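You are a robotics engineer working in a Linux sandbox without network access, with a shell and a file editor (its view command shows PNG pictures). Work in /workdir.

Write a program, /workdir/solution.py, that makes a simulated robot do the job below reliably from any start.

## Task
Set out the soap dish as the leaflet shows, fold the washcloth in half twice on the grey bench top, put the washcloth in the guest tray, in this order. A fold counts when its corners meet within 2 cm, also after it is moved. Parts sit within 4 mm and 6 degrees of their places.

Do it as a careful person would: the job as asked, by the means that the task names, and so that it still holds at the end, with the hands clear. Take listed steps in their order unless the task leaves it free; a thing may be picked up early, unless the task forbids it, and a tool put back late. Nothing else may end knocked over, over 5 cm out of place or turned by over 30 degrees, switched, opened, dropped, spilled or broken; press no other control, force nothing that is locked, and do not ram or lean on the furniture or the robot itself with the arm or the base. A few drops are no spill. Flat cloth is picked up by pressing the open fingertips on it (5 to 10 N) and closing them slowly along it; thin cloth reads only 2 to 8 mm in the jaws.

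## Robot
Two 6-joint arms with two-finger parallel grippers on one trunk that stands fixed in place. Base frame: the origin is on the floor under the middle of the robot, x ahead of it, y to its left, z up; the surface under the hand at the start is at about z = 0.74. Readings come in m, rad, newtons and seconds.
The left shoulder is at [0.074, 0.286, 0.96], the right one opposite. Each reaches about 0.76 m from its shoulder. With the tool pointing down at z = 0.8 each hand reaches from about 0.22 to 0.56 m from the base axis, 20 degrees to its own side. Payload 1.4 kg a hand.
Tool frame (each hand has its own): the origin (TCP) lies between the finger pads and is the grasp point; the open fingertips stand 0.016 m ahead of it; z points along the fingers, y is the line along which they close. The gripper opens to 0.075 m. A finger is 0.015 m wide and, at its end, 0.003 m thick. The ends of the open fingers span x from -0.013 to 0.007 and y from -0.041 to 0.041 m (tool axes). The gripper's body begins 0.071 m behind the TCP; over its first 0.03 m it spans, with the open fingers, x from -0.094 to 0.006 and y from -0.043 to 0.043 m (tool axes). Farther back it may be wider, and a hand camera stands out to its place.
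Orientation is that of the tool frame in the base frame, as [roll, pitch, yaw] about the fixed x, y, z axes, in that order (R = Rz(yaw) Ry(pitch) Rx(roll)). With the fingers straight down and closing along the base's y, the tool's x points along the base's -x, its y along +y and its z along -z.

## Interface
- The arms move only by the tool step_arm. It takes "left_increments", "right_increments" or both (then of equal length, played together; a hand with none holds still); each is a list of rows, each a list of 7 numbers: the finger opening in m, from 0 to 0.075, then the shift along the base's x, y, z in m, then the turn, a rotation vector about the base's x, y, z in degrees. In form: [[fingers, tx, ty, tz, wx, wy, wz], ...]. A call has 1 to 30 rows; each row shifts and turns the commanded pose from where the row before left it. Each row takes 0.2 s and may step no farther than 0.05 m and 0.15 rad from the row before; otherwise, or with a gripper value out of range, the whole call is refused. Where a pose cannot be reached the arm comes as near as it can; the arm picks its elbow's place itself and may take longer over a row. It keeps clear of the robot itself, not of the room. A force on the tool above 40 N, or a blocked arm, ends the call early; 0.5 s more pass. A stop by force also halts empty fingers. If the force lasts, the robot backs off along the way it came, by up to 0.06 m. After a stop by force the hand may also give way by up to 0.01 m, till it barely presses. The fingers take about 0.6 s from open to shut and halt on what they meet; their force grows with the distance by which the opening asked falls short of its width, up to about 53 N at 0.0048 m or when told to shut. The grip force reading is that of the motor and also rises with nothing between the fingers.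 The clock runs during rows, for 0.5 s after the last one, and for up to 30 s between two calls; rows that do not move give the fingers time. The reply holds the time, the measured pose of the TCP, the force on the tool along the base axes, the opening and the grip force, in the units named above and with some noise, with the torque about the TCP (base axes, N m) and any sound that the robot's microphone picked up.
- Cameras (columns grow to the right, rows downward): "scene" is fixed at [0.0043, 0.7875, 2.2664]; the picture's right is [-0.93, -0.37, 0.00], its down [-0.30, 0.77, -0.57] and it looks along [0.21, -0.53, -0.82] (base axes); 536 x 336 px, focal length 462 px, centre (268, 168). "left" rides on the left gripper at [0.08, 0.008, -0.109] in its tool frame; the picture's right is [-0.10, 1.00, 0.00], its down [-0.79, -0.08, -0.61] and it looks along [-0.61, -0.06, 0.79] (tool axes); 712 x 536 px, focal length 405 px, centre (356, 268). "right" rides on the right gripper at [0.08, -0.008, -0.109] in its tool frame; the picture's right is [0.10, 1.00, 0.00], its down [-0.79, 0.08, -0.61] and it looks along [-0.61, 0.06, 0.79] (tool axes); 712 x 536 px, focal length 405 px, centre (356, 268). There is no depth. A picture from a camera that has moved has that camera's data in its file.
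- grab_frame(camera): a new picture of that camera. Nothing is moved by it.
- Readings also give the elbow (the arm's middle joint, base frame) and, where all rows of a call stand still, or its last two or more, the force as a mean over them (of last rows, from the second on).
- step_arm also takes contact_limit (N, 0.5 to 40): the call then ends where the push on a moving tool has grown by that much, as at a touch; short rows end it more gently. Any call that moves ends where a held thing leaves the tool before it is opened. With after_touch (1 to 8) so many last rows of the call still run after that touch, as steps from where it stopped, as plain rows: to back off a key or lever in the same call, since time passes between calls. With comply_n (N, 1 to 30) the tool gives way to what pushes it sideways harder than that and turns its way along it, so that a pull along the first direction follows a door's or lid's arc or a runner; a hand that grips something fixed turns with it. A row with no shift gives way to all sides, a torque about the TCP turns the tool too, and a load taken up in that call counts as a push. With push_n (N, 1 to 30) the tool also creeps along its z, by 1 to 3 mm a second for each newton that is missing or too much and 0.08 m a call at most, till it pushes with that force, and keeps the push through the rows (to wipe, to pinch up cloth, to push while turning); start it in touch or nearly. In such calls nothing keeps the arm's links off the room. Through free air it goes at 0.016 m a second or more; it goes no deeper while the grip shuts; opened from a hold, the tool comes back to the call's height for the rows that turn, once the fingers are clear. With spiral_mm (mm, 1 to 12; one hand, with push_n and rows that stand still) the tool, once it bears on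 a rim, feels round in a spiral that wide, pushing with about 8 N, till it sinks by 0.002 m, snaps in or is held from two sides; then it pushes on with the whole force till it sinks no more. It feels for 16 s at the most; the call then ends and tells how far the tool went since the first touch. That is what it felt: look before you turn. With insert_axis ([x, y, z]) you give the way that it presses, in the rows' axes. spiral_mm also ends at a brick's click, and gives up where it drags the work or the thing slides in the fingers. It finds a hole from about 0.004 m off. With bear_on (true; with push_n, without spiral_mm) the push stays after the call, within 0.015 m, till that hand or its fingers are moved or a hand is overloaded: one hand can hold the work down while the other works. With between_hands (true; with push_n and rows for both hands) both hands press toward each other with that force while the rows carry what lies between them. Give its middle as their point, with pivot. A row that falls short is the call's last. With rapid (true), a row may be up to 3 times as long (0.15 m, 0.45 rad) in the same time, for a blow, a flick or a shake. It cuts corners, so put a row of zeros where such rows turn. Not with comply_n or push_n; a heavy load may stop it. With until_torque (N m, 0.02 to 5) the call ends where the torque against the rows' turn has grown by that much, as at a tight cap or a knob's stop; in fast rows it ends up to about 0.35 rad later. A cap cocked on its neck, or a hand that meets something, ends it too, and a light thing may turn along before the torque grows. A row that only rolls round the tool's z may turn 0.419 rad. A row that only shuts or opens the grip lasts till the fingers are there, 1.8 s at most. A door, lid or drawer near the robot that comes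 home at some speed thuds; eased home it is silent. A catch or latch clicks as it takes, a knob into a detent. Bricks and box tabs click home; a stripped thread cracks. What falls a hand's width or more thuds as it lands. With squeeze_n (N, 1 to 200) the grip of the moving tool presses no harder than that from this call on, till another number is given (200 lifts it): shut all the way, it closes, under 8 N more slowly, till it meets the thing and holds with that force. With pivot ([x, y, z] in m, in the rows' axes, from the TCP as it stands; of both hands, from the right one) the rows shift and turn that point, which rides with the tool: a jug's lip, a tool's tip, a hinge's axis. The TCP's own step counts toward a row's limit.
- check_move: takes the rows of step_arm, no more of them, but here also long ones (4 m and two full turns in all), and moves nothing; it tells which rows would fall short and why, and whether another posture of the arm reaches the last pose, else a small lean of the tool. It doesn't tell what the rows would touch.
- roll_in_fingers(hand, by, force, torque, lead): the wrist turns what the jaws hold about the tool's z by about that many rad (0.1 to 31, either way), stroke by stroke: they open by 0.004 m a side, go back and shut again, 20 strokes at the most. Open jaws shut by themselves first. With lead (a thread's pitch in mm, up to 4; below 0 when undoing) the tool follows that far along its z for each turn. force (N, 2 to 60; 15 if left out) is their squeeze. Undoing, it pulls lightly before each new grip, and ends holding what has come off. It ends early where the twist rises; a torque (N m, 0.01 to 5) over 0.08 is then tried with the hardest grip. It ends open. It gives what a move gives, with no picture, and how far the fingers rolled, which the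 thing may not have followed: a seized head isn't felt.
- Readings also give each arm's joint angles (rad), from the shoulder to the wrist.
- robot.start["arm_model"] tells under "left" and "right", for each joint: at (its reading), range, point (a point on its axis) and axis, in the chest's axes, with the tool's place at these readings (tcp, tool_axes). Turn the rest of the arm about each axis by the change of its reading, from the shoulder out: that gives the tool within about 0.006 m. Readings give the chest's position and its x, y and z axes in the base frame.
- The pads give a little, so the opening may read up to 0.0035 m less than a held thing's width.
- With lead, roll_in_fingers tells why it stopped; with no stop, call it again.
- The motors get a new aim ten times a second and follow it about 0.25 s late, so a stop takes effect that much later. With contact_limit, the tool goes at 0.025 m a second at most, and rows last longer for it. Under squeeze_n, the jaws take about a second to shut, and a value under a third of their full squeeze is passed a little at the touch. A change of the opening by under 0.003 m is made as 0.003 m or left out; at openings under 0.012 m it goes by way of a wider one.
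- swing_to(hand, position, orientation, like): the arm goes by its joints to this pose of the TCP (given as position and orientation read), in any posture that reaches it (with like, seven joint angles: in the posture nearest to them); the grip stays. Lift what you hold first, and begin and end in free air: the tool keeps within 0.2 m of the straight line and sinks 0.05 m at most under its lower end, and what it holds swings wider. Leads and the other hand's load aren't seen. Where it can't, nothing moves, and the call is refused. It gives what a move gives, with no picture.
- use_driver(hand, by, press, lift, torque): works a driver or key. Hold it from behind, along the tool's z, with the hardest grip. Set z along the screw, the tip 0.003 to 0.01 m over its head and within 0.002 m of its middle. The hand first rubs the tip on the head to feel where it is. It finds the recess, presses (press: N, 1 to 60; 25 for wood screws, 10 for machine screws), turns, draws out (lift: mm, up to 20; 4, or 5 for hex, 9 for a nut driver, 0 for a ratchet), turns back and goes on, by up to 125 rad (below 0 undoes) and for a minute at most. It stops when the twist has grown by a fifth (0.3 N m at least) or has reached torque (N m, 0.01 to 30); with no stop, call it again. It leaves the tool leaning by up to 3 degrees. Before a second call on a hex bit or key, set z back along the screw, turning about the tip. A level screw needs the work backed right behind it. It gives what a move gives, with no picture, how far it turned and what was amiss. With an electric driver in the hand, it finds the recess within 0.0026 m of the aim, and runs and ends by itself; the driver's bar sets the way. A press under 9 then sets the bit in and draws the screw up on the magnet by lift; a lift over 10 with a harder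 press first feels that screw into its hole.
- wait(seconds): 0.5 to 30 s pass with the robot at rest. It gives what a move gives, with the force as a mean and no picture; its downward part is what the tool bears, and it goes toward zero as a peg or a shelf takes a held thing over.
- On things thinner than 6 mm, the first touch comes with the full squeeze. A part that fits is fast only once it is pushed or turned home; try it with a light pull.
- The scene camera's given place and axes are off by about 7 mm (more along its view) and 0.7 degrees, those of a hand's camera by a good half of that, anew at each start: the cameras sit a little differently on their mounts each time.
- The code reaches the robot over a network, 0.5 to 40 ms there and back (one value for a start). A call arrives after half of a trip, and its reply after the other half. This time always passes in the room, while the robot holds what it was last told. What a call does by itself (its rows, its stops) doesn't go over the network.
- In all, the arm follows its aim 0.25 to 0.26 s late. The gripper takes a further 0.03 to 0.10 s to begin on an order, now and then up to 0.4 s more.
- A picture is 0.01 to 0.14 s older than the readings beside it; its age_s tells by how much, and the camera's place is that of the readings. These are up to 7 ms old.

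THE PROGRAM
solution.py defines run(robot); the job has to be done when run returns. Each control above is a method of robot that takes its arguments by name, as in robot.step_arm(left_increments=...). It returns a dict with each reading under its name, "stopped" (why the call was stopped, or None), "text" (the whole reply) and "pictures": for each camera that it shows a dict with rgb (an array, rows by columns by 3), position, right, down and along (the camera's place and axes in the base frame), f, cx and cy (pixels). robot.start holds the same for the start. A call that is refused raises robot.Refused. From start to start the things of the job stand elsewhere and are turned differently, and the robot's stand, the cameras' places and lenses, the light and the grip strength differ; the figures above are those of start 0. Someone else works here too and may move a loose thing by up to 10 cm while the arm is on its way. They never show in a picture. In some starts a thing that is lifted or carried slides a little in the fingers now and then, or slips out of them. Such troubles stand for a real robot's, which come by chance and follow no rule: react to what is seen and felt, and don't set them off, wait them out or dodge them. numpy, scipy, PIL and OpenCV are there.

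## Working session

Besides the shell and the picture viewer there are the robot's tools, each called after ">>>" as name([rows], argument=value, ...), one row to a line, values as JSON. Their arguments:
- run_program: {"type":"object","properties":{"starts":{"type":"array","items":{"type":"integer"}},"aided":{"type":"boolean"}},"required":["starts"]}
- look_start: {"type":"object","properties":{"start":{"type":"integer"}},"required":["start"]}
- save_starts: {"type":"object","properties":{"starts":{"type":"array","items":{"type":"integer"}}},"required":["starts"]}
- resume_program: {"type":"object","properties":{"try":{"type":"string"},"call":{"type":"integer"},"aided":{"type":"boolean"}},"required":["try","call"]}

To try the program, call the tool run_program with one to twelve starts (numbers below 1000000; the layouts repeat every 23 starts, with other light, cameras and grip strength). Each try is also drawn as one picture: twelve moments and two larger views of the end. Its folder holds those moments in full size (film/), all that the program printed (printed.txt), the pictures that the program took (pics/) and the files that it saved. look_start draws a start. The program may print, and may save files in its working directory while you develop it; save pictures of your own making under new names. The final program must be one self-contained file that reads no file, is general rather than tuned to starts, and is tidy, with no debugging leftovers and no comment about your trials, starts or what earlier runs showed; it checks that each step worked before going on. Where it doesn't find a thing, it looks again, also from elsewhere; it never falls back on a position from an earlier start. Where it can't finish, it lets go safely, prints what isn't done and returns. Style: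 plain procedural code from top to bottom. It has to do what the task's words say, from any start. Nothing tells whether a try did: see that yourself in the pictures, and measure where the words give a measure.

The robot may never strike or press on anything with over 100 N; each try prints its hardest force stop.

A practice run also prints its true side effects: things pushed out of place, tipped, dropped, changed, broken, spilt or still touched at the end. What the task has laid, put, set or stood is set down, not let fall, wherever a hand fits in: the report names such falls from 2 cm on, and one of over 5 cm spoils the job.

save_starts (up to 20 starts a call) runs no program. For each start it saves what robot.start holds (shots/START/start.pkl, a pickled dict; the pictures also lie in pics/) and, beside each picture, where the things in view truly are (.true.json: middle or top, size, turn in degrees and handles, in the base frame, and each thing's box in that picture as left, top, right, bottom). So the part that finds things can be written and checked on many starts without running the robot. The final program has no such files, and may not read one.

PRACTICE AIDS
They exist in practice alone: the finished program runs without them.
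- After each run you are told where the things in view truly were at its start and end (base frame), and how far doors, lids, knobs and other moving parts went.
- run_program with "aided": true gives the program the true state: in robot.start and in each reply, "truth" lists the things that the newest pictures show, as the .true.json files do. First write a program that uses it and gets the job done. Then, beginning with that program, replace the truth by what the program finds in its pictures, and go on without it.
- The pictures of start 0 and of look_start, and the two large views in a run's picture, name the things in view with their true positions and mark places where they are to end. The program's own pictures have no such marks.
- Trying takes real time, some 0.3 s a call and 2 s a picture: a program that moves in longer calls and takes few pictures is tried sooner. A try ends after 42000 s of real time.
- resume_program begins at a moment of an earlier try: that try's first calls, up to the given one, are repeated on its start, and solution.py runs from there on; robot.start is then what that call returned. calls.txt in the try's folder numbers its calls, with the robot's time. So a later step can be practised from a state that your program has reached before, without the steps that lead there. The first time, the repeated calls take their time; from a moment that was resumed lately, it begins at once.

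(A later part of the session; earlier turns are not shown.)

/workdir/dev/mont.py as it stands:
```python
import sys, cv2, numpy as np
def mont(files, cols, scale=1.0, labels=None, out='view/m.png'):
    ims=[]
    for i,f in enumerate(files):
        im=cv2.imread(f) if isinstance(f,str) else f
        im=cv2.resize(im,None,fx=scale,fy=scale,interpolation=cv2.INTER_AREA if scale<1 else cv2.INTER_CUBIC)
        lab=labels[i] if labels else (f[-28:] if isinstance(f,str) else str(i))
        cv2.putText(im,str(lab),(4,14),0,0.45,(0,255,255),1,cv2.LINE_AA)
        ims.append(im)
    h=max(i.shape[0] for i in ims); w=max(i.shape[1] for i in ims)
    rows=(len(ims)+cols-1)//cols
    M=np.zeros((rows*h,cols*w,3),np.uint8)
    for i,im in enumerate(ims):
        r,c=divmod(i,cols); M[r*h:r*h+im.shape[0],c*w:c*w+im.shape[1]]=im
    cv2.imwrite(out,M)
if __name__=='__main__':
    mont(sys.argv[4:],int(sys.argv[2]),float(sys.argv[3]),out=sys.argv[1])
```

```bash
cd /workdir; cat dev/pick.py dev/lib.py; for d in runs/04[3-5]_start*; do echo "== $d"; grep -h -E "BOX 2|BOX tray|CORNERS (quarter|stowed)|APART 2" $d/dbg.txt | sed -E 's/corners \[\[.*//; s/\[ *0\.[0-9]+ .*//' | cut -c1-130; done | head -190
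```

```text
from lib import *
# usage: pick.py cols scale run:n run:n ...   (n = call number, nearest at or before)
ims=[];lab=[]
for a in sys.argv[3:]:
    run,n=a.split(':'); d=f'/workdir/runs/{run}'
    vs=pickle.load(open(d+'/views.pkl','rb'))[1]
    files=[f for f in sorted(glob.glob(d+'/pics/*.png'),key=lambda f:int(os.path.basename(f).split('_')[0])) if not os.path.basename(f).startswith('000')]
    for m in n.split(','):
        i=max(i for i,v in enumerate(vs) if v['n']<=int(m))
        ims.append(np.clip(cv2.imread(files[i])*1.2,0,255).astype(np.uint8));lab.append(f"{run} {vs[i]['n']} {vs[i]['camera']}")
mont(ims,int(sys.argv[1]),float(sys.argv[2]),lab,'/workdir/view/m.png')
import glob,pickle,sys,json,os
for _f in sorted(glob.glob('/workdir/src/*.py')): exec(compile(open(_f).read(),_f,'exec'))
np.set_printoptions(precision=4,suppress=True,linewidth=200)
from mont import mont
class Fake:
    def __init__(s,st): s.start=st
def shot(s): return pickle.load(open(f'/workdir/shots/{s}/start.pkl','rb'))
NAMES={'tray':'guest tray','dish':'soap dish','rest':'slatted soap rest','soap':'soap bar'}
def truth_poses(things):
    o={}
    for n,m in NAMES.items():
        for t in things:
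            if t['name']==m and 'centre' in t: o[n]=flat_pose(*t['centre'][:2],t['foot_top_z'][0],t['yaw']*DEG)
    return o
def layout(s):
    T=json.load(open(f'/workdir/shots/{s%23}/pics/000_scene.true.json'))['things'];return truth_poses(T),T
def overlay(view,items,im=None,zoom=1):
    im=cv2.resize(view['rgb'][...,::-1],None,fx=zoom,fy=zoom,interpolation=cv2.INTER_CUBIC) if im is None else im
    for name,pose,col in items:
        P,_,_=visible_edges(view,name,pose,{})
        for u in (project(view,P)+0.5)*zoom-0.5: cv2.circle(im,(int(round(u[0])),int(round(u[1]))),0 if zoom<2 else 1,col,-1)
    return im
def dbg(*a): print(*[(f'{x:.4f}' if isinstance(x,(float,np.floating)) else x) for x in a])
def checkpoint(n): pass
def ps(p): return f'({p[0][0]:.4f} {p[0][1]:.4f} {p[0][2]:.4f} | {yaw_of(p[1])/DEG:.1f})'
def load_run(run,fresh=True):
    d=f'/workdir/runs/{run}'
    arm,vs=pickle.load(open(d+'/views.pkl','rb'))
    ARM.clear();ARM.update(arm);THINGS.clear();MARKS.clear();SIGHTS.clear()
    files=[f for f in sorted(glob.glob(d+'/pics/*.png'),key=lambda f:int(os.path.basename(f).split('_')[0])) if not os.path.basename(f).startswith('000')]
    out=[]
    for v,f in zip(vs,files):
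        assert f.endswith(v['camera']+'.png'),(f,v['camera'])
        rgb=cv2.imread(f)[...,::-1].copy()
        w=dict(v,rgb=rgb,file=f,log=np.log(cv2.GaussianBlur(rgb.astype(np.float32),(0,0),0.8)+6))
        w['true']=truth_poses(list(v['truth'].values()))
        if v['camera'] in HANDS:
            h=v['camera']; ARM[h]['error']=v['error'][h]; ARM[h]['camera']=v['mount'][h]; refresh(w)
        else: w['blind']=np.zeros(rgb.shape[:2],bool)
        out.append(w)
    return out
def use(v):
    for h in HANDS: ARM[h]['error']=v['error'][h]; ARM[h]['camera']=v['mount'][h]; ARM[h]['q']=v['qs'][h]; ARM[h]['width']=v['widths'][h]
    BENCH.update(v.get('bench',{}))
def true_lie(n): return ''
== runs/043_start115
== runs/043_start116
== runs/043_start117
== runs/043_start118
== runs/043_start120
== runs/043_start121
[459] BOX 2 (0.4049 0.1580 0.7400 | -5.9) size [149. 136.] stray 8 gaps [3. 9. 6. 1.] 
[461] CORNERS quarter x [1,-3,-2,4] y [-8,-2,0,9] z [3,8,16,24] xy 17 top 33 w 0.0 0.0
== runs/043_start122
== runs/043_start123
[529] BOX 2 (0.4110 0.1209 0.7400 | -4.3) size [146. 141.] stray 7 gaps [6. 8. 7. 3.] 
[531] CORNERS quarter x [-15,5,5,6] y [-9,-3,4,9] z [4,5,10,17] xy 28 top 35 w 0.0 0.0
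== runs/043_start124
== runs/043_start125
[438] BOX 2 (0.4069 0.1051 0.7400 | -2.9) size [149. 138.] stray 5 gaps [2. 8. 6. 3.] 
[440] CORNERS quarter x [-7,0,3,5] y [-5,-3,-2,12] z [3,8,20,22] xy 21 top 37 w 0.0 0.0
[495] BOX 2 (0.4082 0.1047 0.7400 | -1.2) size [148. 138.] stray 5 gaps [1. 7. 5. 4.] 
== runs/043_start126
== runs/043_start96
== runs/044_start127
[577] BOX 2 (0.4027 0.1697 0.7400 | -2.8) size [142. 137.] stray 4 gaps [6. 3. 6. 5.] 
[579] CORNERS quarter x [-4,5,3,-3] y [-2,-4,0,7] z [3,9,15,24] xy 14 top 35 w 0.0 0.0
[584] APART 2 left 0.0126 
[649] BOX tray (0.4605 -0.2704 0.7400 | -9.3) size [142. 146.] stray 4 gaps [3. 6. 6. 6.] 
[651] CORNERS stowed x [-1,3,7,-9] y [-5,-12,4,14] z [8,12,20,29] xy 29 top 36 w 0.0403 0.0
[657] APART 2 right 0.0127 
== runs/044_start128
[501] BOX 2 (0.4036 0.0662 0.7400 | -2.9) size [150. 140.] stray 4 gaps [1. 5. 4. 6.] 
[503] CORNERS quarter x [-5,-2,4,4] y [-4,1,-6,8] z [4,9,15,25] xy 15 top 28 w 0.0 0.0
[508] APART 2 right 0.0148 
[548] BOX 2 (0.4042 0.0652 0.7400 | -0.9) size [147. 140.] stray 4 gaps [0. 3. 4. 6.] 
[608] BOX tray (0.3896 -0.3032 0.7400 | -35.7) size [126. 139.] stray 8 gaps [ 4. 10.  7. 11.] 
[610] CORNERS stowed x [-4,-3,9,-2] y [-4,-7,-3,14] z [8,14,19,31] xy 21 top 52 w 0.0403 0.0
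[615] APART 2 right 0.0208 
== runs/044_start129
[782] BOX 2 (0.4188 0.1092 0.7400 | -1.8) size [150. 134.] stray 4 gaps [4. 6. 5. 6.] 
[784] CORNERS quarter x [3,-14,9,4] y [4,-6,2,-1] z [3,7,17,25] xy 24 top 38 w 0.0 0.0
== runs/044_start130
[550] BOX 2 (0.4078 0.0645 0.7400 | 0.4) size [154. 138.] stray 11 gaps [ 6. 12.  4.  4.] 
[552] CORNERS quarter x [-7,-5,1,9] y [-6,-1,-5,11] z [3,9,16,25] xy 23 top 28 w 0.0 0.0
[557] APART 2 right 0.0198 
[622] BOX tray (0.5600 -0.3150 0.7400 | 17.7) size [146. 118.] stray 9 gaps [12. 10. 12.  4.] 
[624] CORNERS stowed x [-10,-8,7,11] y [-7,-5,-4,15] z [22,29,31,41] xy 30 top 51 w 0.0399 0.0
[630] APART 2 right 0.0191 
== runs/044_start131
[701] BOX 2 (0.4042 0.1545 0.7400 | -3.7) size [143. 135.] stray 4 gaps [6. 3. 5. 4.] 
[703] CORNERS quarter x [-5,5,4,-4] y [-5,-4,0,9] z [3,10,16,24] xy 16 top 35 w 0.0 0.0
[708] APART 2 left 0.0118 
[755] BOX 2 (0.4045 0.1555 0.7400 | -2.4) size [144. 132.] stray 7 gaps [10.  0.  1.  4.] 
== runs/044_start132
[508] BOX 2 (0.4029 0.0678 0.7400 | -0.1) size [142. 140.] stray 8 gaps [3. 9. 6. 5.] 
[510] CORNERS quarter x [7,-14,9,-2] y [3,-10,3,4] z [3,7,17,22] xy 26 top 35 w 0.0 0.0
[514] APART 2 right 0.0296 
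[580] BOX tray (0.4347 -0.3714 0.7400 | -0.7) size [144. 128.] stray 11 gaps [10.  5. 11. 13.] 
[582] CORNERS stowed x [1,-19,14,4] y [-4,-17,9,12] z [8,14,17,24] xy 41 top 43 w 0.0405 0.0
[588] APART 2 right 0.0103 
== runs/044_start133
[537] BOX 2 (0.4029 0.1217 0.7400 | -1.0) size [144. 136.] stray 10 gaps [ 7.  0. 12.  3.] 
[539] CORNERS quarter x [6,-3,1,-3] y [2,-3,-4,4] z [6,10,18,25] xy 9 top 32 w 0.0 0.0
[544] APART 2 left 0.0099 
[608] BOX tray (0.5393 -0.2677 0.7400 | -31.7) size [141. 144.] stray 4 gaps [15.  4.  1.  2.] 
[610] CORNERS stowed x [9,-4,-2,-3] y [5,-7,-5,7] z [13,14,21,30] xy 17 top 38 w 0.0401 0.0
[616] APART 2 right 0.0055 
== runs/044_start134
[804] BOX 2 (0.4031 0.1682 0.7400 | -2.4) size [141. 142.] stray 12 gaps [2. 4. 4. 1.] 
[806] CORNERS quarter x [6,0,1,-7] y [-1,-5,0,7] z [5,10,16,23] xy 15 top 42 w 0.0 0.0
[811] APART 2 left 0.0132 
[854] BOX 2 (0.4047 0.1674 0.7400 | -0.1) size [140. 143.] stray 10 gaps [1. 4. 3. 3.] 
[901] BOX 2 (0.4068 0.1679 0.7400 | 1.6) size [139. 142.] stray 5 gaps [3. 6. 3. 5.] 
[941] BOX 2 (0.4084 0.1675 0.7400 | 3.1) size [139. 143.] stray 9 gaps [1. 4. 3. 4.] 
[979] BOX 2 (0.4092 0.1671 0.7400 | 4.3) size [139. 143.] stray 8 gaps [1. 4. 3. 3.] 
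[981] CORNERS stowed x [7,1,2,-9] y [-1,-5,0,7] z [5,10,16,23] xy 17 top 42 w 0.0 0.0
== runs/044_start135
== runs/044_start136
[553] BOX 2 (0.4022 0.1640 0.7400 | -2.1) size [148. 145.] stray 10 gaps [7. 5. 1. 8.] 
[555] CORNERS quarter x [-12,-2,6,7] y [-2,3,-7,7] z [3,7,12,20] xy 21 top 33 w 0.0 0.0
[560] APART 2 left 0.0134 
[629] BOX tray (0.4887 -0.2594 0.7400 | -16.9) size [138. 125.] stray 6 gaps [6. 9. 8. 2.] 
[631] CORNERS stowed x [-11,-3,10,4] y [-3,-4,-6,14] z [10,13,17,29] xy 23 top 51 w 0.0401 0.0
[637] APART 2 right 0.0156 
== runs/044_start137
[455] BOX 2 (0.4059 0.2214 0.7400 | -0.6) size [150. 137.] stray 7 gaps [ 0. 11.  3.  2.] 
[457] CORNERS quarter x [-5,-4,1,7] y [-4,-3,-3,10] z [3,9,15,21] xy 18 top 32 w 0.0 0.0
[462] APART 2 left 0.0170 
[530] BOX tray (0.5609 -0.1758 0.7400 | 5.6) size [150. 134.] stray 8 gaps [10.  6. 12.  5.] 
[532] CORNERS stowed x [-7,-2,4,5] y [-4,-12,-1,17] z [8,12,21,26] xy 30 top 44 w 0.0398 0.0
[537] APART 2 right 0.0191 
== runs/044_start138
[536] BOX 2 (0.4031 0.1151 0.7400 | -3.9) size [145. 139.] stray 5 gaps [1. 3. 7. 4.] 
[538] CORNERS quarter x [-7,-1,5,3] y [-2,-1,-5,8] z [3,9,16,22] xy 13 top 29 w 0.0 0.0
[543] APART 2 left 0.0129 
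[607] BOX tray (0.4649 -0.3197 0.7400 | 34.2) size [141. 132.] stray 7 gaps [6. 9. 9. 5.] 
[609] CORNERS stowed x [-9,-1,11,-1] y [0,-7,-3,11] z [8,11,18,26] xy 21 top 44 w 0.0403 0.0
[615] APART 2 right 0.0170 
== runs/045_start139
[551] BOX 2 (0.4046 0.0642 0.7400 | -1.3) size [149. 142.] stray 6 gaps [6. 5. 5. 4.] 
[553] CORNERS quarter x [-8,-1,5,3] y [1,0,-8,6] z [3,9,15,24] xy 16 top 30 w 0.0 0.0
[558] APART 2 right 0.0136 
[627] BOX tray (0.5374 -0.3583 0.7400 | -3.6) size [145. 136.] stray 7 gaps [7. 8. 7. 5.] 
[629] CORNERS stowed x [-9,-3,6,5] y [-4,-7,-3,14] z [8,14,21,29] xy 23 top 40 w 0.0395 0.0
[635] APART 2 right 0.0247 
== runs/045_start140
== runs/045_start141
[507] BOX 2 (0.4017 0.1008 0.7400 | -4.7) size [142. 140.] stray 5 gaps [1. 7. 4. 3.] 
[509] CORNERS quarter x [0,5,-4,-1] y [5,10,-15,-1] z [4,8,15,21] xy 27 top 32 w 0.0 0.0
[514] APART 2 left 0.0145 
[585] BOX tray (0.4249 -0.2805 0.7400 | 14.7) size [145. 139.] stray 6 gaps [4. 5. 5. 8.] 
[587] CORNERS stowed x [0,6,-4,-2] y [1,2,-11,8] z [8,14,23,27] xy 19 top 34 w 0.0396 0.0
[593] APART 2 right 0.0210 
== runs/045_start142
[689] BOX 2 (0.4058 0.1611 0.7400 | -1.7) size [146. 141.] stray 7 gaps [6. 9. 2. 5.] 
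[691] CORNERS quarter x [13,-10,-10,5] y [5,-3,-3,1] z [3,10,16,22] xy 24 top 46 w 0.0 0.0
[696] APART 2 left 0.0110 
[769] BOX tray (0.5208 -0.2877 0.7400 | -15.0) size [142. 143.] stray 9 gaps [ 7.  2.  6. 11.] 
[771] CORNERS stowed x [11,-10,-8,6] y [4,-5,-4,6] z [8,15,22,27] xy 22 top 38 w 0.04 0.0
[777] APART 2 right 0.0217 
== runs/045_start143
[651] BOX 2 (0.4049 0.1900 0.7400 | -2.0) size [137. 141.] stray 7 gaps [9. 2. 0. 4.] 
[653] CORNERS quarter x [-6,11,1,-8] y [5,18,-11,-13] z [3,7,9,20] xy 36 top 33 w 0.0 0.0
[658] APART 2 left 0.0149 
[726] BOX tray (0.5136 -0.1992 0.7400 | -11.1) size [141. 139.] stray 5 gaps [4. 4. 2. 4.] 
[728] CORNERS stowed x [-7,13,1,-7] y [-5,16,-7,-5] z [10,12,24,30] xy 29 top 33 w 0.0403 0.0
[734] APART 2 right 0.0279 
== runs/045_start144
[751] BOX 2 (0.4074 0.1606 0.7400 | -1.8) size [147. 138.] stray 5 gaps [3. 6. 6. 3.] 
[753] CORNERS quarter x [10,-12,0,3] y [6,-2,-4,-1] z [3,9,12,24] xy 23 top 36 w 0.0 0.0
[758] APART 2 left 0.0152 
[827] BOX tray (0.4937 -0.2217 0.7400 | 8.3) size [143. 140.] stray 5 gaps [8. 2. 4. 6.] 
[829] CORNERS stowed x [8,-14,1,4] y [6,-9,-2,4] z [8,15,17,29] xy 26 top 33 w 0.04 0.0
[835] APART 2 right 0.0275 
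== runs/045_start145
[536] BOX 2 (0.4098 0.1508 0.7400 | -1.2) size [142. 135.] stray 9 gaps [7. 3. 5. 2.] 
[538] CORNERS quarter x [-5,10,-12,7] y [6,6,-11,1] z [9,10,14,19] xy 27 top 43 w 0.0 0.0
[543] APART 2 left 0.0302 
[611] BOX tray (0.4155 -0.2584 0.7400 | -3.3) size [145. 141.] stray 9 gaps [11.  7.  2.  4.] 
[613] CORNERS stowed x [-4,11,-10,3] y [-3,3,-8,7] z [13,14,20,26] xy 24 top 36 w 0.0403 0.0
[619] APART 2 right 0.0246 
== runs/045_start146
[732] BOX 2 (0.3979 0.1158 0.7400 | -5.0) size [139. 139.] stray 5 gaps [1. 5. 6. 4.] 
[734] CORNERS quarter x [2,7,-2,-6] y [5,5,-10,1] z [3,9,15,24] xy 17 top 31 w 0.0 0.0
[739] APART 2 left 0.0188 
[811] BOX tray (0.4318 -0.2827 0.7400 | 8.2) size [141. 139.] stray 6 gaps [4. 7. 4. 7.] 
[813] CORNERS stowed x [0,5,-1,-3] y [2,-3,-6,8] z [8,15,21,27] xy 14 top 33 w 0.0397 0.0
[819] APART 2 right 0.0135 
== runs/045_start147
[585] BOX 2 (0.4054 0.2041 0.7400 | -2.5) size [144. 138.] stray 7 gaps [10.  3.  4.  2.] 
[587] CORNERS quarter x [-13,7,5,1] y [1,12,-5,-7] z [6,6,9,17] xy 23 top 34 w 0.0 0.0
[592] APART 2 left 0.0078 
[667] BOX tray (0.4367 -0.2373 0.7400 | -30.3) size [140. 143.] stray 4 gaps [19.  3.  3.  5.] 
[669] CORNERS stowed x [-13,7,7,-1] y [-5,12,-4,-4] z [8,10,15,23] xy 26 top 36 w 0.04 0.0
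[675] APART 2 right 0.0068 
== runs/045_start148
[456] BOX 2 (0.4041 0.1121 0.7400 | -0.8) size [139. 140.] stray 5 gaps [3. 5. 3. 3.] 
[458] CORNERS quarter x [-8,9,7,-9] y [-6,8,-2,-1] z [8,10,17,26] xy 22 top 46 w 0.0 0.0
[463] APART 2 left 0.0220 
[536] BOX tray (0.5414 -0.3259 0.7400 | -19.6) size [147. 139.] stray 11 gaps [13.  5.  8. 11.] 
[538] CORNERS stowed x [-7,13,2,-8] y [-9,8,-2,3] z [8,10,20,31] xy 25 top 34 w 0.0398 0.0
[544] APART 2 right 0.0311 
== runs/045_start149
[498] BOX 2 (0.4045 0.0530 0.7400 | -5.8) size [143. 139.] stray 4 gaps [2. 5. 3. 2.] 
[500] CORNERS quarter x [9,-15,6,0] y [8,-3,-2,-2] z [3,6,16,21] xy 26 top 28 w 0.0 0.0
[505] APART 2 right 0.0106 
[576] BOX tray (0.5079 -0.3787 0.7400 | 2.7) size [143. 137.] stray 7 gaps [8. 2. 2. 4.] 
[578] CORNERS stowed x [6,-15,8,2] y [8,-8,0,0] z [8,8,18,24] xy 27 top 33 w 0.0396 0.0
[584] APART 2 right 0.0258 
== runs/045_start150
[546] BOX 2 (0.4020 0.1671 0.7400 | -2.5) size [136. 139.] stray 4 gaps [1. 3. 2. 1.] 
[548] CORNERS quarter x [-5,11,0,-7] y [-2,11,-5,-6] z [7,9,16,21] xy 25 top 36 w 0.0 0.0
[553] APART 2 left 0.0272 
[622] BOX tray (0.4653 -0.2872 0.7400 | -10.6) size [139. 144.] stray 9 gaps [10.  4.  5.  3.] 
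[624] CORNERS stowed x [-2,12,3,-13] y [-10,8,-6,8] z [8,13,24,39] xy 25 top 39 w 0.0396 0.0
[630] APART 2 right 0.0248 
```

```bash
cd /workdir; python3 dev/f5.py 044; python3 dev/f5.py 045; grep -h "end grip " runs/04[45]_*/dbg.txt | cut -d' ' -f2- | sort | uniq -c
```

```text
== 044_start127
 H R[9,-1] L[5,-1]; over -104; over 22; G L[7,-1]; do y0=98 [-2,3,10] x[8,3,-3]; lo y0=94 [-2,2,9] x[9,7,1];
== 044_start128
 H R[3,5] L[0,5]; over -90; over 20; G L[2,3]; do y0=-4 [5,9,18] x[3,-1,-2]; lo y0=-9 [5,-2,12] x[3,9,9];
== 044_start129
 H R[-16,-10] L[1,-10]; over -124; over 14; over 20; G L[4,-9]; do y0=52 [-10,6,5] x[-18,0,-7]; lo y0=42 [-10,-2,-5] x[-17,6,1];
== 044_start130
 H R[2,5] L[-11,5]; over -90; over 22; G L[-9,4]; do y0=-9 [6,19,30] x[2,-6,1]; lo y0=-12 [5,1,17] x[2,8,16];
== 044_start131
 H R[10,2] L[8,1]; over -96; over 21; G L[10,3]; do y0=96 [2,6,14] x[10,8,-1]; lo y0=87 [1,5,14] x[10,9,1];
== 044_start132
 H R[-20,-17] L[12,-16]; over -92; over 20; G L[14,-11]; do y0=5 [-14,7,10] x[-20,-5,-18]; lo y0=3 [-13,0,1] x[-21,2,-9];
== 044_start133
 H R[-8,-6] L[7,-4]; over -112; over 24; G L[8,0]; do y0=52 [-5,1,7] x[-8,-9,-19]; lo y0=51 [-5,-6,2] x[-8,-5,-9];
== 044_start134
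 H R[-6,-3] L[11,-5]; over -186; over 21; G L[12,-1]; do y0=101 [-4,0,7] x[-7,-7,-17]; lo y0=97 [-4,1,8] x[-6,-5,-13];
== 044_start135
== 044_start136
 H R[12,5] L[-1,4]; over -97; over 23; G L[1,2]; do y0=98 [4,-3,6] x[11,14,16]; lo y0=92 [5,-5,9] x[10,18,19];
== 044_start137
 H R[1,1] L[-2,4]; over -168; over 23; G L[-2,2]; do y0=149 [0,0,9] x[2,5,10]; lo y0=147 [1,1,14] x[1,6,12];
== 044_start138
 H R[6,2] L[1,3]; over -120; over 24; G L[1,2]; do y0=45 [2,10,17] x[5,3,3]; lo y0=43 [1,-3,10] x[6,11,9];
== 045_start139
 H R[7,0] L[2,0]; over -94; over 22; G L[5,1]; do y0=-1 [0,3,12] x[7,4,0]; lo y0=-4 [-1,-9,4] x[7,13,11];
== 045_start140
== 045_start141
 H R[7,6] L[-2,5]; over -131; over 23; G L[-2,4]; do y0=42 [5,-1,5] x[6,-7,-4]; lo y0=42 [5,-20,-6] x[5,-4,-1];
== 045_start142
 H R[-22,-10] L[-11,-11]; over -191; over 22; G L[-12,-8]; do y0=94 [-7,2,0] x[-23,-24,-13]; lo y0=92 [-8,-8,-4] x[-23,-23,-8];
== 045_start143
 H R[18,15] L[15,-14]; over -113; over 15; G L[9,17]; do y0=135 [14,-13,5] x[17,4,-8]; lo y0=137 [13,-16,-18] x[17,7,-2];
== 045_start144
 H R[31,-9] L[53,-5]; H R[-23,-9] L[-2,-10]; over -154; over 22; G L[0,-6]; do y0=100 [-7,-8,-1] x[-23,-14,-11]; lo y0=100 [-8,-10,-7] x[-22,-10,-7];
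== 045_start145
 H R[14,1] L[-16,1]; over -137; over 22; G L[-14,-2]; do y0=97 [0,-6,-1] x[14,-10,7]; lo y0=96 [0,-17,-5] x[14,-7,11];
== 045_start146
 H R[5,0] L[6,-1]; over -147; over 20; G L[7,1]; do y0=46 [0,-11,-1] x[4,-8,-14]; lo y0=43 [0,-15,-4] x[5,-4,-8];
== 045_start147
 H R[20,12] L[8,-9]; over -88; over 20; G L[8,-7]; do y0=140 [11,-6,-6] x[21,18,11]; lo y0=140 [11,-6,-8] x[20,18,14];
== 045_start148
 H R[17,14] L[15,-13]; over -135; over 24; G L[19,-8]; do y0=42 [14,8,13] x[18,13,-7]; lo y0=42 [14,4,5] x[17,14,-1];
== 045_start149
 H R[-23,-13] L[6,-13]; over -86; over 19; G L[10,-12]; do y0=-1 [-13,0,3] x[-23,-8,-20]; lo y0=-8 [-11,-10,-10] x[-24,-3,-9];
== 045_start150
 H R[17,14] L[9,-12]; over -103; over 22; G L[9,-8]; do y0=91 [13,-3,-2] x[16,2,-5]; lo y0=90 [13,-3,-4] x[16,5,-2];
     19 end grip 55.0000 10.0000
      3 end grip 55.0000 20.0000
```

```bash
cd /workdir/dev; python3 pick.py 4 0.6 045_start139:562 045_start141:519 045_start142:700 045_start143:662 045_start144:762 045_start145:547 045_start146:744 045_start147:596 045_start148:468 045_start149:509 045_start150:557 045_start147:679
```

```text
(no output)
```

View /workdir/view/m.png

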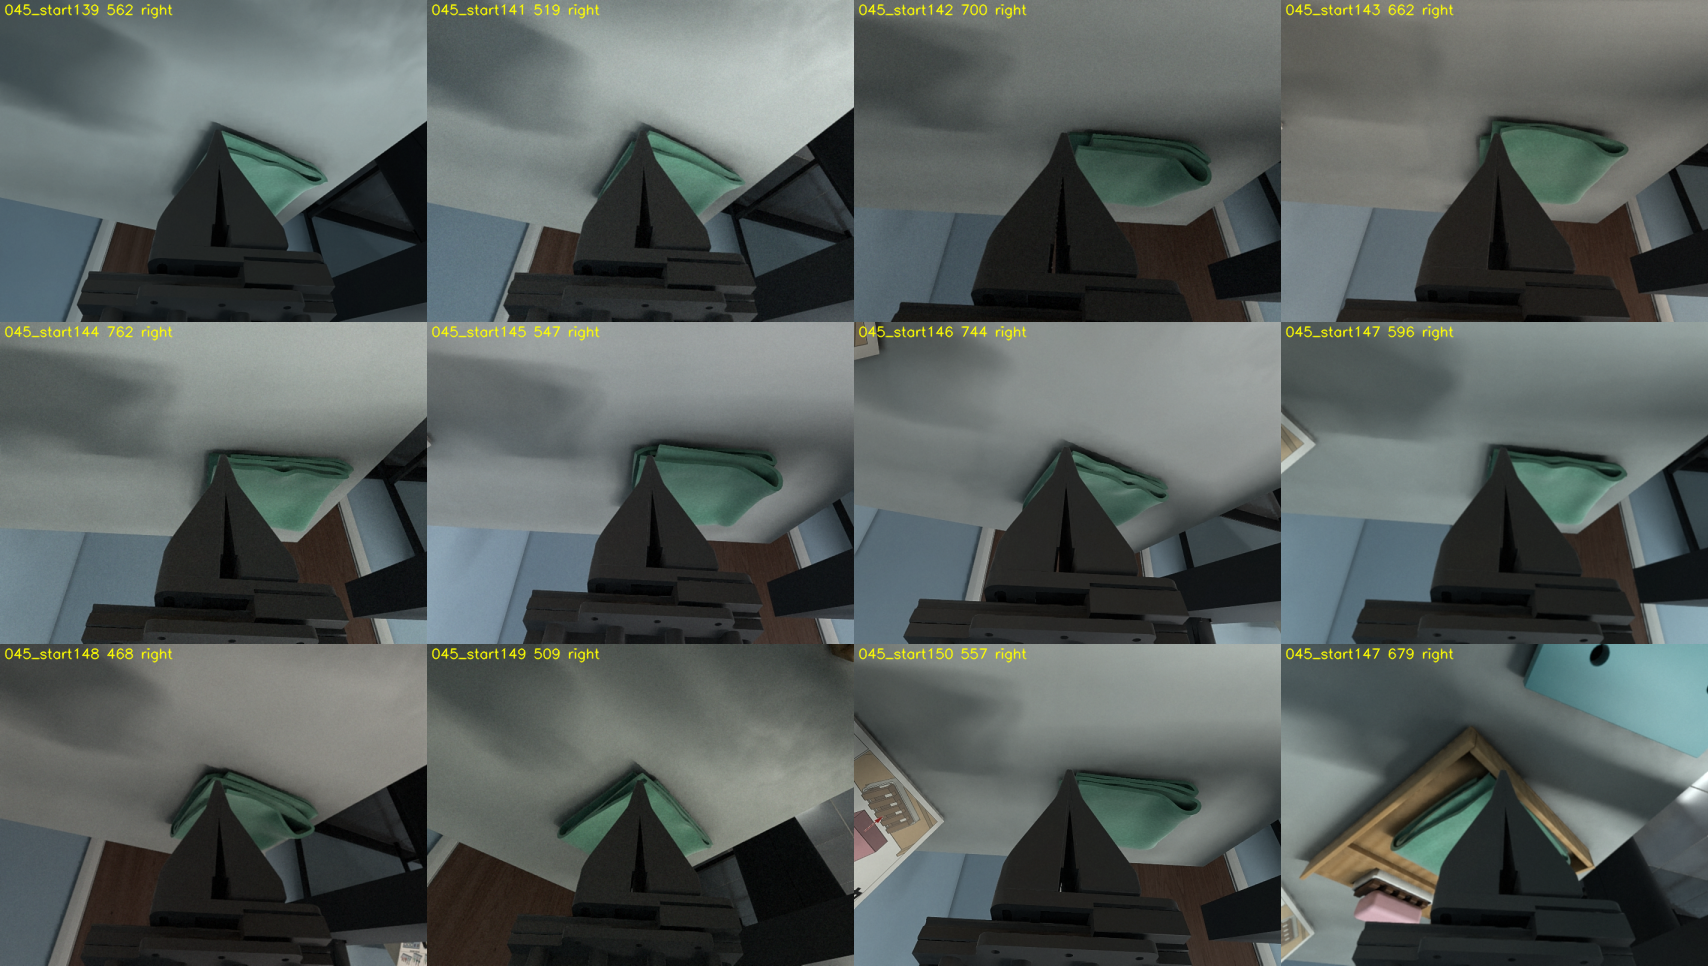

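```bash
cd /workdir; grep -H SUMMARY runs/04[1-5]_*/dbg.txt | sed -E 's/runs\///; s/\/dbg.txt//; s/SUMMARY//; s/[drs]\[[^ ]* //g' | cut -c1-170; grep -n -A6 "def path_onto_bench" src_before_042/50_cloth.py; grep -n "length + 0.0" src_before_042/50_cloth.py; cat src/30_survey.py | sed -n 1,183p
```

```text
041_start70:[618]  333  s s F261 H7 Q21 t l S18 wall 82
041_start72:[539]  328  s F270 H5 Q16 t l S21 wall 72
041_start74:[621]  292  s F270 H8 Q52 k s s s time up wall 105
041_start76:[723]  348  s F270 H6 Q12 t l d d S184 k time up wall 105
041_start77:[676]  352  s F270 H4 Q94 s s F269 H2 time up wall 105
041_start79:[545]  337  s F264 H4 Q16 t l S18 wall 71
041_start80:[693]  532  s F270 H57 Q114 wall 68
041_start83:[669]  331  s s F266 H8 s s F270 H5 time up wall 105
041_start85:[698]  360  s F266 H11 Q11 t l S23 k s time up wall 105
041_start87:[695]  351  s s F270 H4 Q13 t l S25 k s time up wall 105
041_start89:[675]  403  s s F271 H13 Q35 t l S28 wall 87
041_start90:[279]  wall 27
042_start101:[667]  286  s F259 H2 Q8 t t l S21 k s time up wall 100
042_start104:[703]  325  s F269 H9 Q12 t l S28 k s s F269 time up wall 100
042_start105:[648]  285  s F266 H8 Q13 t l S35 k s s time up wall 101
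042_start107:[700]  329  s F269 H7 Q14 t l S26 k s s time up wall 100
042_start109:[698]  350  s F269 H13 Q16 t l d S39 k s time up wall 100
042_start111:[587]  357  s F268 H10 Q29 t l S19 wall 75
042_start114:[766]  421  s F270 H9 Q11 t l S19 k s time up wall 100
042_start90:[736]  383  s F271 H5 Q13 t l S16 k s s time up wall 100
042_start92:[717]  314  s F266 H11 Q13 t l S27 k s F268 H7 time up wall 100
042_start94:[744]  434  s F269 H12 Q19 t l d S41 k s time up wall 100
042_start96:[474]  wall 36
042_start98:[760]  392  s F262 H31 Q31 t l S47 k s s time up wall 100
043_start115:[619]  arcL 486  s F270 H7 time up wall 84
043_start116:[548]  arcH 385  s s s time up wall 85
043_start117:[808]  arcL 736  s F271 time up wall 84
043_start118:[533]  arcH 318  s s F265 H9 time up wall 85
043_start120:[526]  arcH 347  s s F227 H40 time up wall 85
043_start121:[514]  arcL 306  s F263 H8 Q17 s10,x2,i-5=17 t l time up wall 86
043_start122:[506]  arcH 307  s F267 H8 s F271 H6 time up wall 84
043_start123:[580]  arcL 356  s F267 H22 Q28 s12,x10,i10=28 t time up wall 84
043_start124:[658]  arcH 482  s F258 H22 time up wall 84
043_start125:[534]  arcL 280  s F266 H6 Q21 s9,x8,i2=21 t t time up wall 85
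043_start126:[293]  arcH no rest wall 20
043_start96:[563]  arcL 372  s s F266 H19 time up wall 84
044_start127:[657]  347  s s F270 H9 ~6 Q14 ~13 s6,x-0,i8=14 t l S29 T76 s18,x-2,i10=29 ~13 lies True wall 108
044_start128:[615]  334  s F270 H6 ~15 Q15 ~15 s2,x8,i2=15 t t l S21 T64 s10,x7,i6=21 ~21 lies False wall 98
044_start129:[785]  314  s s s s s F268 H19 ~22 Q24 time up wall 135
044_start130:[630]  342  s s F270 H12 ~14 Q23 ~20 s6,x11,i-3=23 t l S30 T64 s11,x18,i-2=30 ~19 lies False wall 107
044_start131:[806]  265  s s s F270 H10 ~14 Q16 ~12 s9,x0,i9=16 t t l time up wall 136
044_start132:[588]  350  s F269 H26 ~29 Q26 ~30 s7,x7,i-5=26 t l S41 T64 s21,x17,i-5=41 ~10 lies False wall 93
044_start133:[616]  328  s s F266 H10 ~13 Q9 ~10 s0,x-3,i-2=9 t l S17 T76 s2,x-5,i-5=17 ~6 lies True wall 102
044_start134:[982]  no soap 641  s F271 H12 ~11 Q15 ~13 s6,x-6,i1=15 t t t t S17 T64 s6,x-7,i2=17 wall 115
044_start135:[1041]  no rest 426  k k F106 H216 wall 111
044_start136:[637]  378  s F272 H13 ~6 Q21 ~13 s-0,x14,i4=21 t l S23 T64 s8,x14,i7=23 ~16 lies False wall 99
044_start137:[537]  303  s F272 H4 ~7 Q18 ~17 s7,x8,i-2=18 t l S30 T76 s16,x9,i2=30 ~19 lies False wall 92
044_start138:[615]  382  s F265 H6 ~4 Q13 ~13 s3,x7,i4=13 t l S21 T64 s8,x10,i11=21 ~17 lies True wall 93
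045_start139:[639]  398  s F263 H7 ~6 Q16 ~14 s-2,x8,i4=16 t l S23 B s11,x11,i4=23 ~25 size [136. 145.] lies True True wall 70
045_start140:[952]  no dish 922  F67 H233 wall 112
045_start141:[597]  348  s F265 H9 ~13 Q27 ~15 s-16,x-5,i1=27 t l S19 B s-3,x-6,i2=19 ~21 size [139. 145.] lies True True wall 69
045_start142:[781]  343  s s s F271 H24 ~29 Q24 ~11 s-2,x-4,i-19=24 t l S22 A s2,x-1,i-17=22 ~22 size [143. 142.] lies True True wall 100
045_start143:[738]  no rest 494  s F270 H23 ~26 Q36 ~15 s-24,x-6,i13=36 t l S29 B s-11,x-6,i14=29 ~28 size [141. 139.] lies True True wall 77
045_start144:[839]  398  s F266 H53 s s s F270 H25 ~27 Q23 ~15 s-4,x2,i-12=23 t l S26 A s3,x5,i-13=26 ~27 size [140. 143.] lies True True wall 104
045_start145:[623]  377  s F268 H16 ~19 Q27 ~30 s-11,x-5,i-2=27 t l S24 B s-0,x-8,i1=24 ~25 size [145. 141.] lies True True wall 71
045_start146:[823]  402  s s s s F272 H6 ~4 Q17 ~19 s-10,x-8,i4=17 t l S14 A s1,x-4,i3=14 ~13 size [139. 141.] lies True True wall 109
045_start147:[679]  370  s s F266 H23 ~25 Q23 ~8 s-12,x6,i12=23 t l S26 B s-7,x6,i14=26 ~7 size [140. 143.] lies False True wall 82
045_start148:[548]  291  s F262 H22 ~27 Q22 ~22 s-2,x-2,i16=22 t l S25 A s1,x-6,i14=25 ~31 size [139. 147.] lies True True wall 72
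045_start149:[588]  344  s F269 H26 ~30 Q26 ~11 s-4,x6,i-9=26 t l S27 B s0,x9,i-8=27 ~26 size [137. 143.] lies True True wall 68
045_start150:[634]  384  s F271 H22 ~24 Q25 ~27 s-10,x-6,i12=25 t l S25 A s2,x-10,i15=25 ~25 size [139. 144.] lies True True wall 73
248:def path_onto_bench(length, thickness):
249-    """A path for drape that drags the lower edge a good way, so that no corner stays tucked under."""
250-    return [(length + 0.085, length + 0.022), (length + 0.06, length - 0.008), (length, length - 0.032),
251-            (0.04, 0.04), (0.0, 0.008 + thickness)]
252-
253-
254-# ------------------------------------------------------------------ spreading the cloth
250:    return [(length + 0.085, length + 0.022), (length + 0.06, length - 0.008), (length, length - 0.032),
467:    glide([shifted(poses, (length + 0.025) * UP)])


# ------------------------------------------------------------------ looking round

def bearing(hand, point):
    away = point - ARM[hand]["point"][0]
    return np.arctan2(away[1], away[0])


def view_pose(hand, target, distance, axes, above):
    """The pose from which the camera sees the target at this angle above its axis."""
    place, camera_axes = ARM[hand]["camera"]
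    return target - axes @ (distance * camera_axes @ [0, -np.sin(above), np.cos(above)] + place), axes


def go_look(hand, target, distance, swing=0.0, lean=-15 * DEG, side=0.0, above=6 * DEG, floor=0.85):
    """Takes a picture of the target from the free pose in reach that is most like the one asked."""
    park(OTHER[hand])
    costs, poses = [], []
    for farther in (0, -0.03, 0.04, 0.08, 0.13, 0.2, 0.3):
        for share in (1, 0.75, 0.5, 0.25, 0):
            for more in np.arange(-20, 56, 5) * DEG:
                axes = tool_axes(bearing(hand, target) + swing * share, lean + more, side * share)
                pose = view_pose(hand, target, distance + farther, axes, above)
                if pose[0][2] >= floor and 0.16 < pose[0][0] < 0.57 and -27 * DEG < lean + more < 35 * DEG:
                    costs.append((farther / 0.06) ** 2 + ((1 - share) / 0.4) ** 2 + (more / (15 * DEG)) ** 2)
                    poses.append(pose)
    if not poses:
        return None
    costs = np.where(joints_for(hand, poses)[1] > 0.03, costs, np.inf)
    if np.isinf(costs.min()):
        return None
    travel(hand, poses[costs.argmin()], 0.86)
    return still_look(hand)


def still_look(hand):
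    """A picture from the hand's camera once the arm has come to rest."""
    for _ in range(3):
        before = hand_pose(hand)
        set_grip(hand, ARM[hand]["grip"], 1)
        if miss(hand, before) < 0.0005:
            break
    return look(hand)


def nearest_hand(point):
    return min(HANDS, key=lambda hand: np.linalg.norm((point - ARM[hand]["point"][0])[:2]))


def turned_like(pose, model):
    """The pose or its half turn, whichever is more like the model."""
    return pose if pose[1][:, 0] @ model[1][:, 0] > 0 else compose(pose, flat_pose(0, 0, 0, np.pi))


def measure(view, name, guess, radius=0.05):
    """Measures a thing that stands upright within radius of the guess; None if it doesn't show there."""
    if view is None:
        return None
    sure = is_calibrated(view["camera"])
    spread = np.r_[0.01, 0.01, 0.004, DEG, DEG, 5 * DEG] * (1 if sure else [2, 2, 4, 4, 4, 1])
    starts = [guess] + [turned_like(pose, guess) for pose in candidates([view], name, 2, guess[0], radius, guess[0][2])]
    if name == "tray" and name not in THINGS:
        starts += [compose(pose, flat_pose(0, 0, 0, np.pi)) for pose in starts]
    search = 0.02 if name == "tray" and not sure else 0.007
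    others = {other: pose for other, pose in THINGS.items() if other not in (name, "tray")
              and np.linalg.norm(pose[0] - guess[0]) > 0.04}
    return best_fit(view, name, starts, spread, search, others, least_share(name, guess[0]), 150 if name == "tray" else 30)


def sight(hand, name, guess, distance, *angles, **options):
    """Goes to look at a thing on the bench, and notes it if it is there."""
    view = go_look(hand, guess[0] + 0.01 * UP, distance, *angles, **options)
    found = measure(view, name, guess, 0.07)
    if found:
        note_sight(view, name, found)
    return found and view


def overview(hand, shift=0.0):
    """Pictures of this hand's half of the work place."""
    side = 1 if hand == "left" else -1
    views = [go_look(hand, np.array([x, side * y, BENCH_Z]), distance, swing * side + shift, lean, above=14 * DEG, floor=0.89)
             for x, y, distance, swing, lean in ((0.27, 0.15, 0.33, -0.3, -0.4), (0.50, 0.26, 0.43, 0.0, 0.0),
                                                 (0.55, 0.0, 0.45, 0.2, 0.1))]
    return [view for view in views if view]


def confirm(name, guess):
    """Whether the thing stands on the bench top at the guess, in two pictures from different sides."""
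    if name != "tray" and on_wood(guess[0]):
        return False
    hand = "right" if name == "tray" else nearest_hand(guess[0])
    distance, floor = (0.32, 0.85) if name == "tray" else (0.23, 0.82)
    known = THINGS.pop(name, None), MARKS.pop(name, None), len(SIGHTS)
    if known[1] and apart(known[0], guess) < 0.01:
        THINGS[name], MARKS[name] = known[:2]
    if sight(hand, name, guess, distance, -20 * DEG, floor=floor):
        mark = MARKS[name]
        for swing in (40 * DEG, -55 * DEG):
            if sight(hand, name, THINGS[name], distance, swing, floor=floor) and MARKS[name] is mark:
                return True
    del SIGHTS[known[2]:]
    THINGS.pop(name, None)
    MARKS.pop(name, None)
    return False


def find(name, views=()):
    """Looks for a thing on the bench: where it was, in these views, then in new ones from elsewhere."""
    if name in THINGS and confirm(name, levelled(THINGS[name], BENCH_Z)):
        return True
    for shift in (None, 0.0, 0.6, -0.6):
        if shift is not None:
            views = overview("left", shift) + overview("right", shift) + [look("scene")]
        for guess in candidates(views, name, 4) if views else []:
            if confirm(name, guess):
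                return True
    return False


def bench_edge(views, axis, inner, outer, across):
    """The first long straight edge of the grey top on the way from inner to outer along this axis."""
    along = np.arange(inner, outer, np.sign(outer - inner) * CELL)
    grid = np.stack(np.meshgrid(along, np.arange(*across, CELL), indexing="ij"), -1)[..., ::1 - 2 * axis]
    total, weight = 0.0, 15.0
    for view in views:
        light, shown = from_above(view, view["log"], BENCH_Z, grid)
        grey = from_above(view, colourful(view), BENCH_Z, grid)[0] < 0.12
        shown = (shown[4:] > 0) & (shown[:-4] > 0) & grey[:-4]
        step = np.clip((light[4:] - light[:-4]) / 0.2, -1, 1) * shown[..., None]
        total, weight = total + abs(step.sum(1)).max(1), weight + shown.sum(1)
    score = ndimage.gaussian_filter1d(total / weight, 1.5)
    peaks = (score == ndimage.maximum_filter1d(score, 15)) & (score > 0.65 * score.max())
    dbg("edge", axis, along[2:-2][peaks], score[peaks], score[:max(1, peaks.argmax() - 8)].max())
    return along[2 + peaks.argmax()]


def beside(name):
    """For each cell of the grid, about how far it lies outside a thing."""
    position, axes = THINGS[name]
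    return (abs((GRID - position[:2]) @ axes[:2, :2]) - SHAPES[name]["size"][:2] / 2).max(2)


def map_bench(views):
    """Notes the bench top's edges, and the cells on which something coloured other than the known things lies."""
    total, weight = 0.0, 0.01
    for view in views:
        colour, shown = from_above(refresh(view), colourful(view), BENCH_Z + 0.005)
        total, weight = total + shown * (colour > 0.15), weight + shown
    BENCH["taken"] = (total / weight > 0.6) & (np.min([beside(name) for name in THINGS], axis=0) > 0.015)
    BENCH["front"] = bench_edge(views, 0, 0.38, 0.12, (-0.45, 0.2))
    BENCH["left"] = bench_edge(views, 1, 0.15, 0.55, (BENCH["front"] + 0.02, 0.75))


def survey():
    """Calibrates the cameras and arms on the tray and the parts, and finds the bench top's edges."""
    views = {hand: overview(hand) for hand in HANDS}
    park("right")
    scene = look("scene")
    for hand in HANDS:
        calibrate_camera(hand, views[hand])
    if not find("tray", [refresh(view) for view in views["left"] + views["right"]] + [scene]):
        return False
    for hand, stands in (("right", ((0.30, 45, 10, 12), (0.26, 0, 10, -15), (0.28, -50, 0, 0), (0.33, -40, -25, 12))),
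                         ("left", ((0.42, 0, -20, 0), (0.36, 25, -10, 12), (0.34, -35, -10, -12), (0.28, -10, 0, 0)))):
        for distance, *angles in stands:
            view = sight(hand, "tray", THINGS["tray"], distance, *np.array(angles) * DEG, floor=0.88 if hand == "left" else 0.85)
            views[hand] += [view] if view else []
    for hand in HANDS:
        calibrate_camera(hand, views[hand])
    calibrate()
    views = views["left"] + views["right"]
    map_bench(views)
    for name in PARTS:
        if not find(name, [refresh(view) for view in views] + [scene]):
            return False
    for hand in HANDS:
        for name in PARTS:
            if hand != nearest_hand(THINGS[name][0]):
                sight(hand, name, THINGS[name], 0.25, floor=0.85)
    map_bench(views)
    return True
```

```bash
cd /workdir; grep -v -E "tray in view|dish in view|^\[[0-9]+\] (edge|fit|sight|cal)" runs/045_start140/dbg.txt | awk -F'[][]' '$2>85 && $2<560' | cut -c1-175 | sed -E 's/ +/ /g; s/([0-9]\.[0-9])[0-9]{2,3}( |\])/\1\2/g' | grep -E "plan|width|slid|STOP|SOUND|seated|aslant|set on|take|held|low corner" | head -150
```

```text
[88] take dish (0.3 0.1 0.7 | 77.2) hand (0.3 0.1 0.7 | 77.5)
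[94] take dish (0.3 0.1 0.7 | 77.2) hand (0.3 0.1 0.7 | 76.9)
[96] width 0.0576
[99] held dish [ 0.1 -2.0 0.1] [-0.3 0.3 1.2]
[103] held dish [-0.2 0.5 -3.9] [ 1.1 1.5 -0.2]
[104] set on bench -0.0011
[106] plan dish [(4.3, 'right', -15, None), (8.2, 'left', 5, '(0.3 -0.1 0.7 | 45.0)'), (7.7, 'right', 5, '(0.3 -0.1 0.7 | 105.0)')]
[111] take dish (0.3 -0.1 0.7 | -134.7) hand (0.3 -0.1 0.7 | -135.1)
[114] take dish (0.3 -0.1 0.7 | -134.7) hand (0.3 -0.1 0.7 | -135.0)
[117] width 0.0572
[118] STOP stopped in row 5 (right hand): the held thing left the tool; the commanded pose is now the measured one ["right joints allow a turn about the tool's z of: [2.269, -
[130] found aslant dish (0.3 -0.1 0.7 | 45.1) 1.0019
[130] plan dish [(4.4, 'right', -15, None), (8.1, 'left', 5, '(0.3 -0.1 0.7 | 45.0)'), (7.7, 'right', 5, '(0.3 -0.1 0.7 | 105.0)')]
[133] take dish (0.3 -0.1 0.7 | 44.6) hand (0.3 -0.1 0.7 | -135.1)
[136] take dish (0.3 -0.1 0.7 | 44.6) hand (0.3 -0.1 0.7 | -135.2)
[138] width 0.0572
[141] held dish [-0.1 0.3 -0.0] [0.2 0.38 0.1]
[142] STOP stopped in row 14 (right hand): the held thing left the tool; the commanded pose is now the measured one ["right joints allow a turn about the tool's z of: [1.222, 
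[153] found aslant dish (0.4 -0.1 0.7 | 0.3) 0.5233
[153] plan dish [(4.6, 'right', -5, None), (9.7, 'left', 25, '(0.3 -0.1 0.7 | 120.0)'), (7.7, 'right', 5, '(0.3 -0.1 0.7 | 105.0)')]
[156] take dish (0.4 -0.1 0.7 | -0.6) hand (0.4 -0.1 0.7 | -179.7)
[164] take dish (0.4 -0.1 0.7 | -0.4) hand (0.4 -0.1 0.7 | 179.5)
[172] width 0.0000
[181] found aslant dish (0.4 -0.0 0.7 | -0.8) 2.7902
[181] plan dish [(4.6, 'right', -5, None), (8.4, 'left', 15, '(0.3 -0.1 0.7 | 120.0)'), (7.7, 'right', 5, '(0.3 -0.1 0.7 | 105.0)')]
[185] take dish (0.4 -0.0 0.7 | -0.7) hand (0.4 -0.0 0.7 | 179.8)
[189] take dish (0.4 -0.0 0.7 | -0.9) hand (0.4 -0.0 0.7 | 179.5)
[192] width 0.0623
[195] held dish [-0.6 -2.2 -0.4] [-0.0 -0.0 0.0]
[199] held dish [-0.0 -0.0 0.9] [-0.1 -0.5 -0.0]
[211] held dish [-0.0 0.0 -0.5] [ 0.36 0.5 -0.0]
[218] held dish [ 0.0 -0.0 0.0] [ 0.0 -0.0 -0.0]
[223] held dish [ 0.0 -0.1 -0.2] [-0.3 -0.1 -0.0]
[231] held dish [ 0.0 -0.0 -0.1 ] [-0.2 -0.0 0.0]
[231] low corner 3.6 [6.4 7.0]
[235] held dish [-0.0 -0.0 0.0] [-0.0 0.0 -0.0 ]
[282] found aslant dish (0.6 -0.3 0.7 | 68.3) 2.3312
[282] plan dish [(6.2, 'right', -15, None)]
[285] take dish (0.6 -0.3 0.7 | 67.0) hand (0.6 -0.3 0.8 | 69.6)
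[294] take dish (0.6 -0.3 0.7 | 67.0) hand (0.6 -0.3 0.7 | 68.1)
[299] width 0.0605
[302] held dish [0.5 1.0 2.5] [ 0.1 -2.8 0.1]
[305] held dish [-0.0 0.1 -0.22 ] [ 0.3 0.0 -0.0 ]
[317] held dish [-0.0 0.1 -0.0] [ 0.4 0.0 -0.0]
[326] held dish [0.0 0.0 0.0] [ 0.1 -0.1 -0.0]
[332] held dish [0.0 0.0 0.0] [ 0.0 -0.3 -0.1]
[340] held dish [ 0.0 -0.0 -0.2] [ 0.0 -0.2 0.0]
[340] low corner 3.5 [2.3 6.0]
[344] held dish [0.0 0.1 0.2] [ 0.6 0.0 -0.0]
[390] found aslant dish (0.6 -0.3 0.7 | 57.8) 11.0283
[390] plan dish [(5.7, 'right', -20, None)]
[393] take dish (0.6 -0.3 0.7 | 57.8) hand (0.6 -0.3 0.8 | 60.8)
[402] take dish (0.6 -0.3 0.7 | 58.3) hand (0.6 -0.3 0.7 | 60.3)
[408] width 0.0608
[412] held dish [-0.2 0.9 -2.4] [-0.3 8.3 0.0]
[415] held dish [-0.0 0.0 -0.2 ] [-0.0 -0.2 -0.0]
[427] held dish [-0.82 -0.0 1.8] [0.2 5.2 0.3 ]
[434] held dish [ 0.8 0.0 -1.4] [-0.1 -4.9 -0.3]
[440] held dish [0.1 0.0 0.0] [ 0.0 -0.4 0.2]
[447] held dish [ 0.0 0.0 -0.1] [-0.0 -0.3 -0.1]
[447] low corner 3.2 [3.8 4.3]
[451] held dish [-0.0 -0.1 -0.1] [0.0 0.2 0.0]
[451] low corner 7.8 [-2.7 2.3]
[500] found aslant dish (0.6 -0.3 0.7 | 64.5) 10.8325
[500] plan dish [(8.7, 'right', -20, None)]
[503] take dish (0.6 -0.3 0.7 | 62.1) hand (0.6 -0.3 0.8 | 67.0)
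[509] take dish (0.6 -0.3 0.7 | 62.1) hand (0.6 -0.3 0.7 | 64.8)
[514] width 0.0605
[547] low corner 0.9 [3.9 3.6]
[550] low corner 3.6 [-8.5 -0.2]
```

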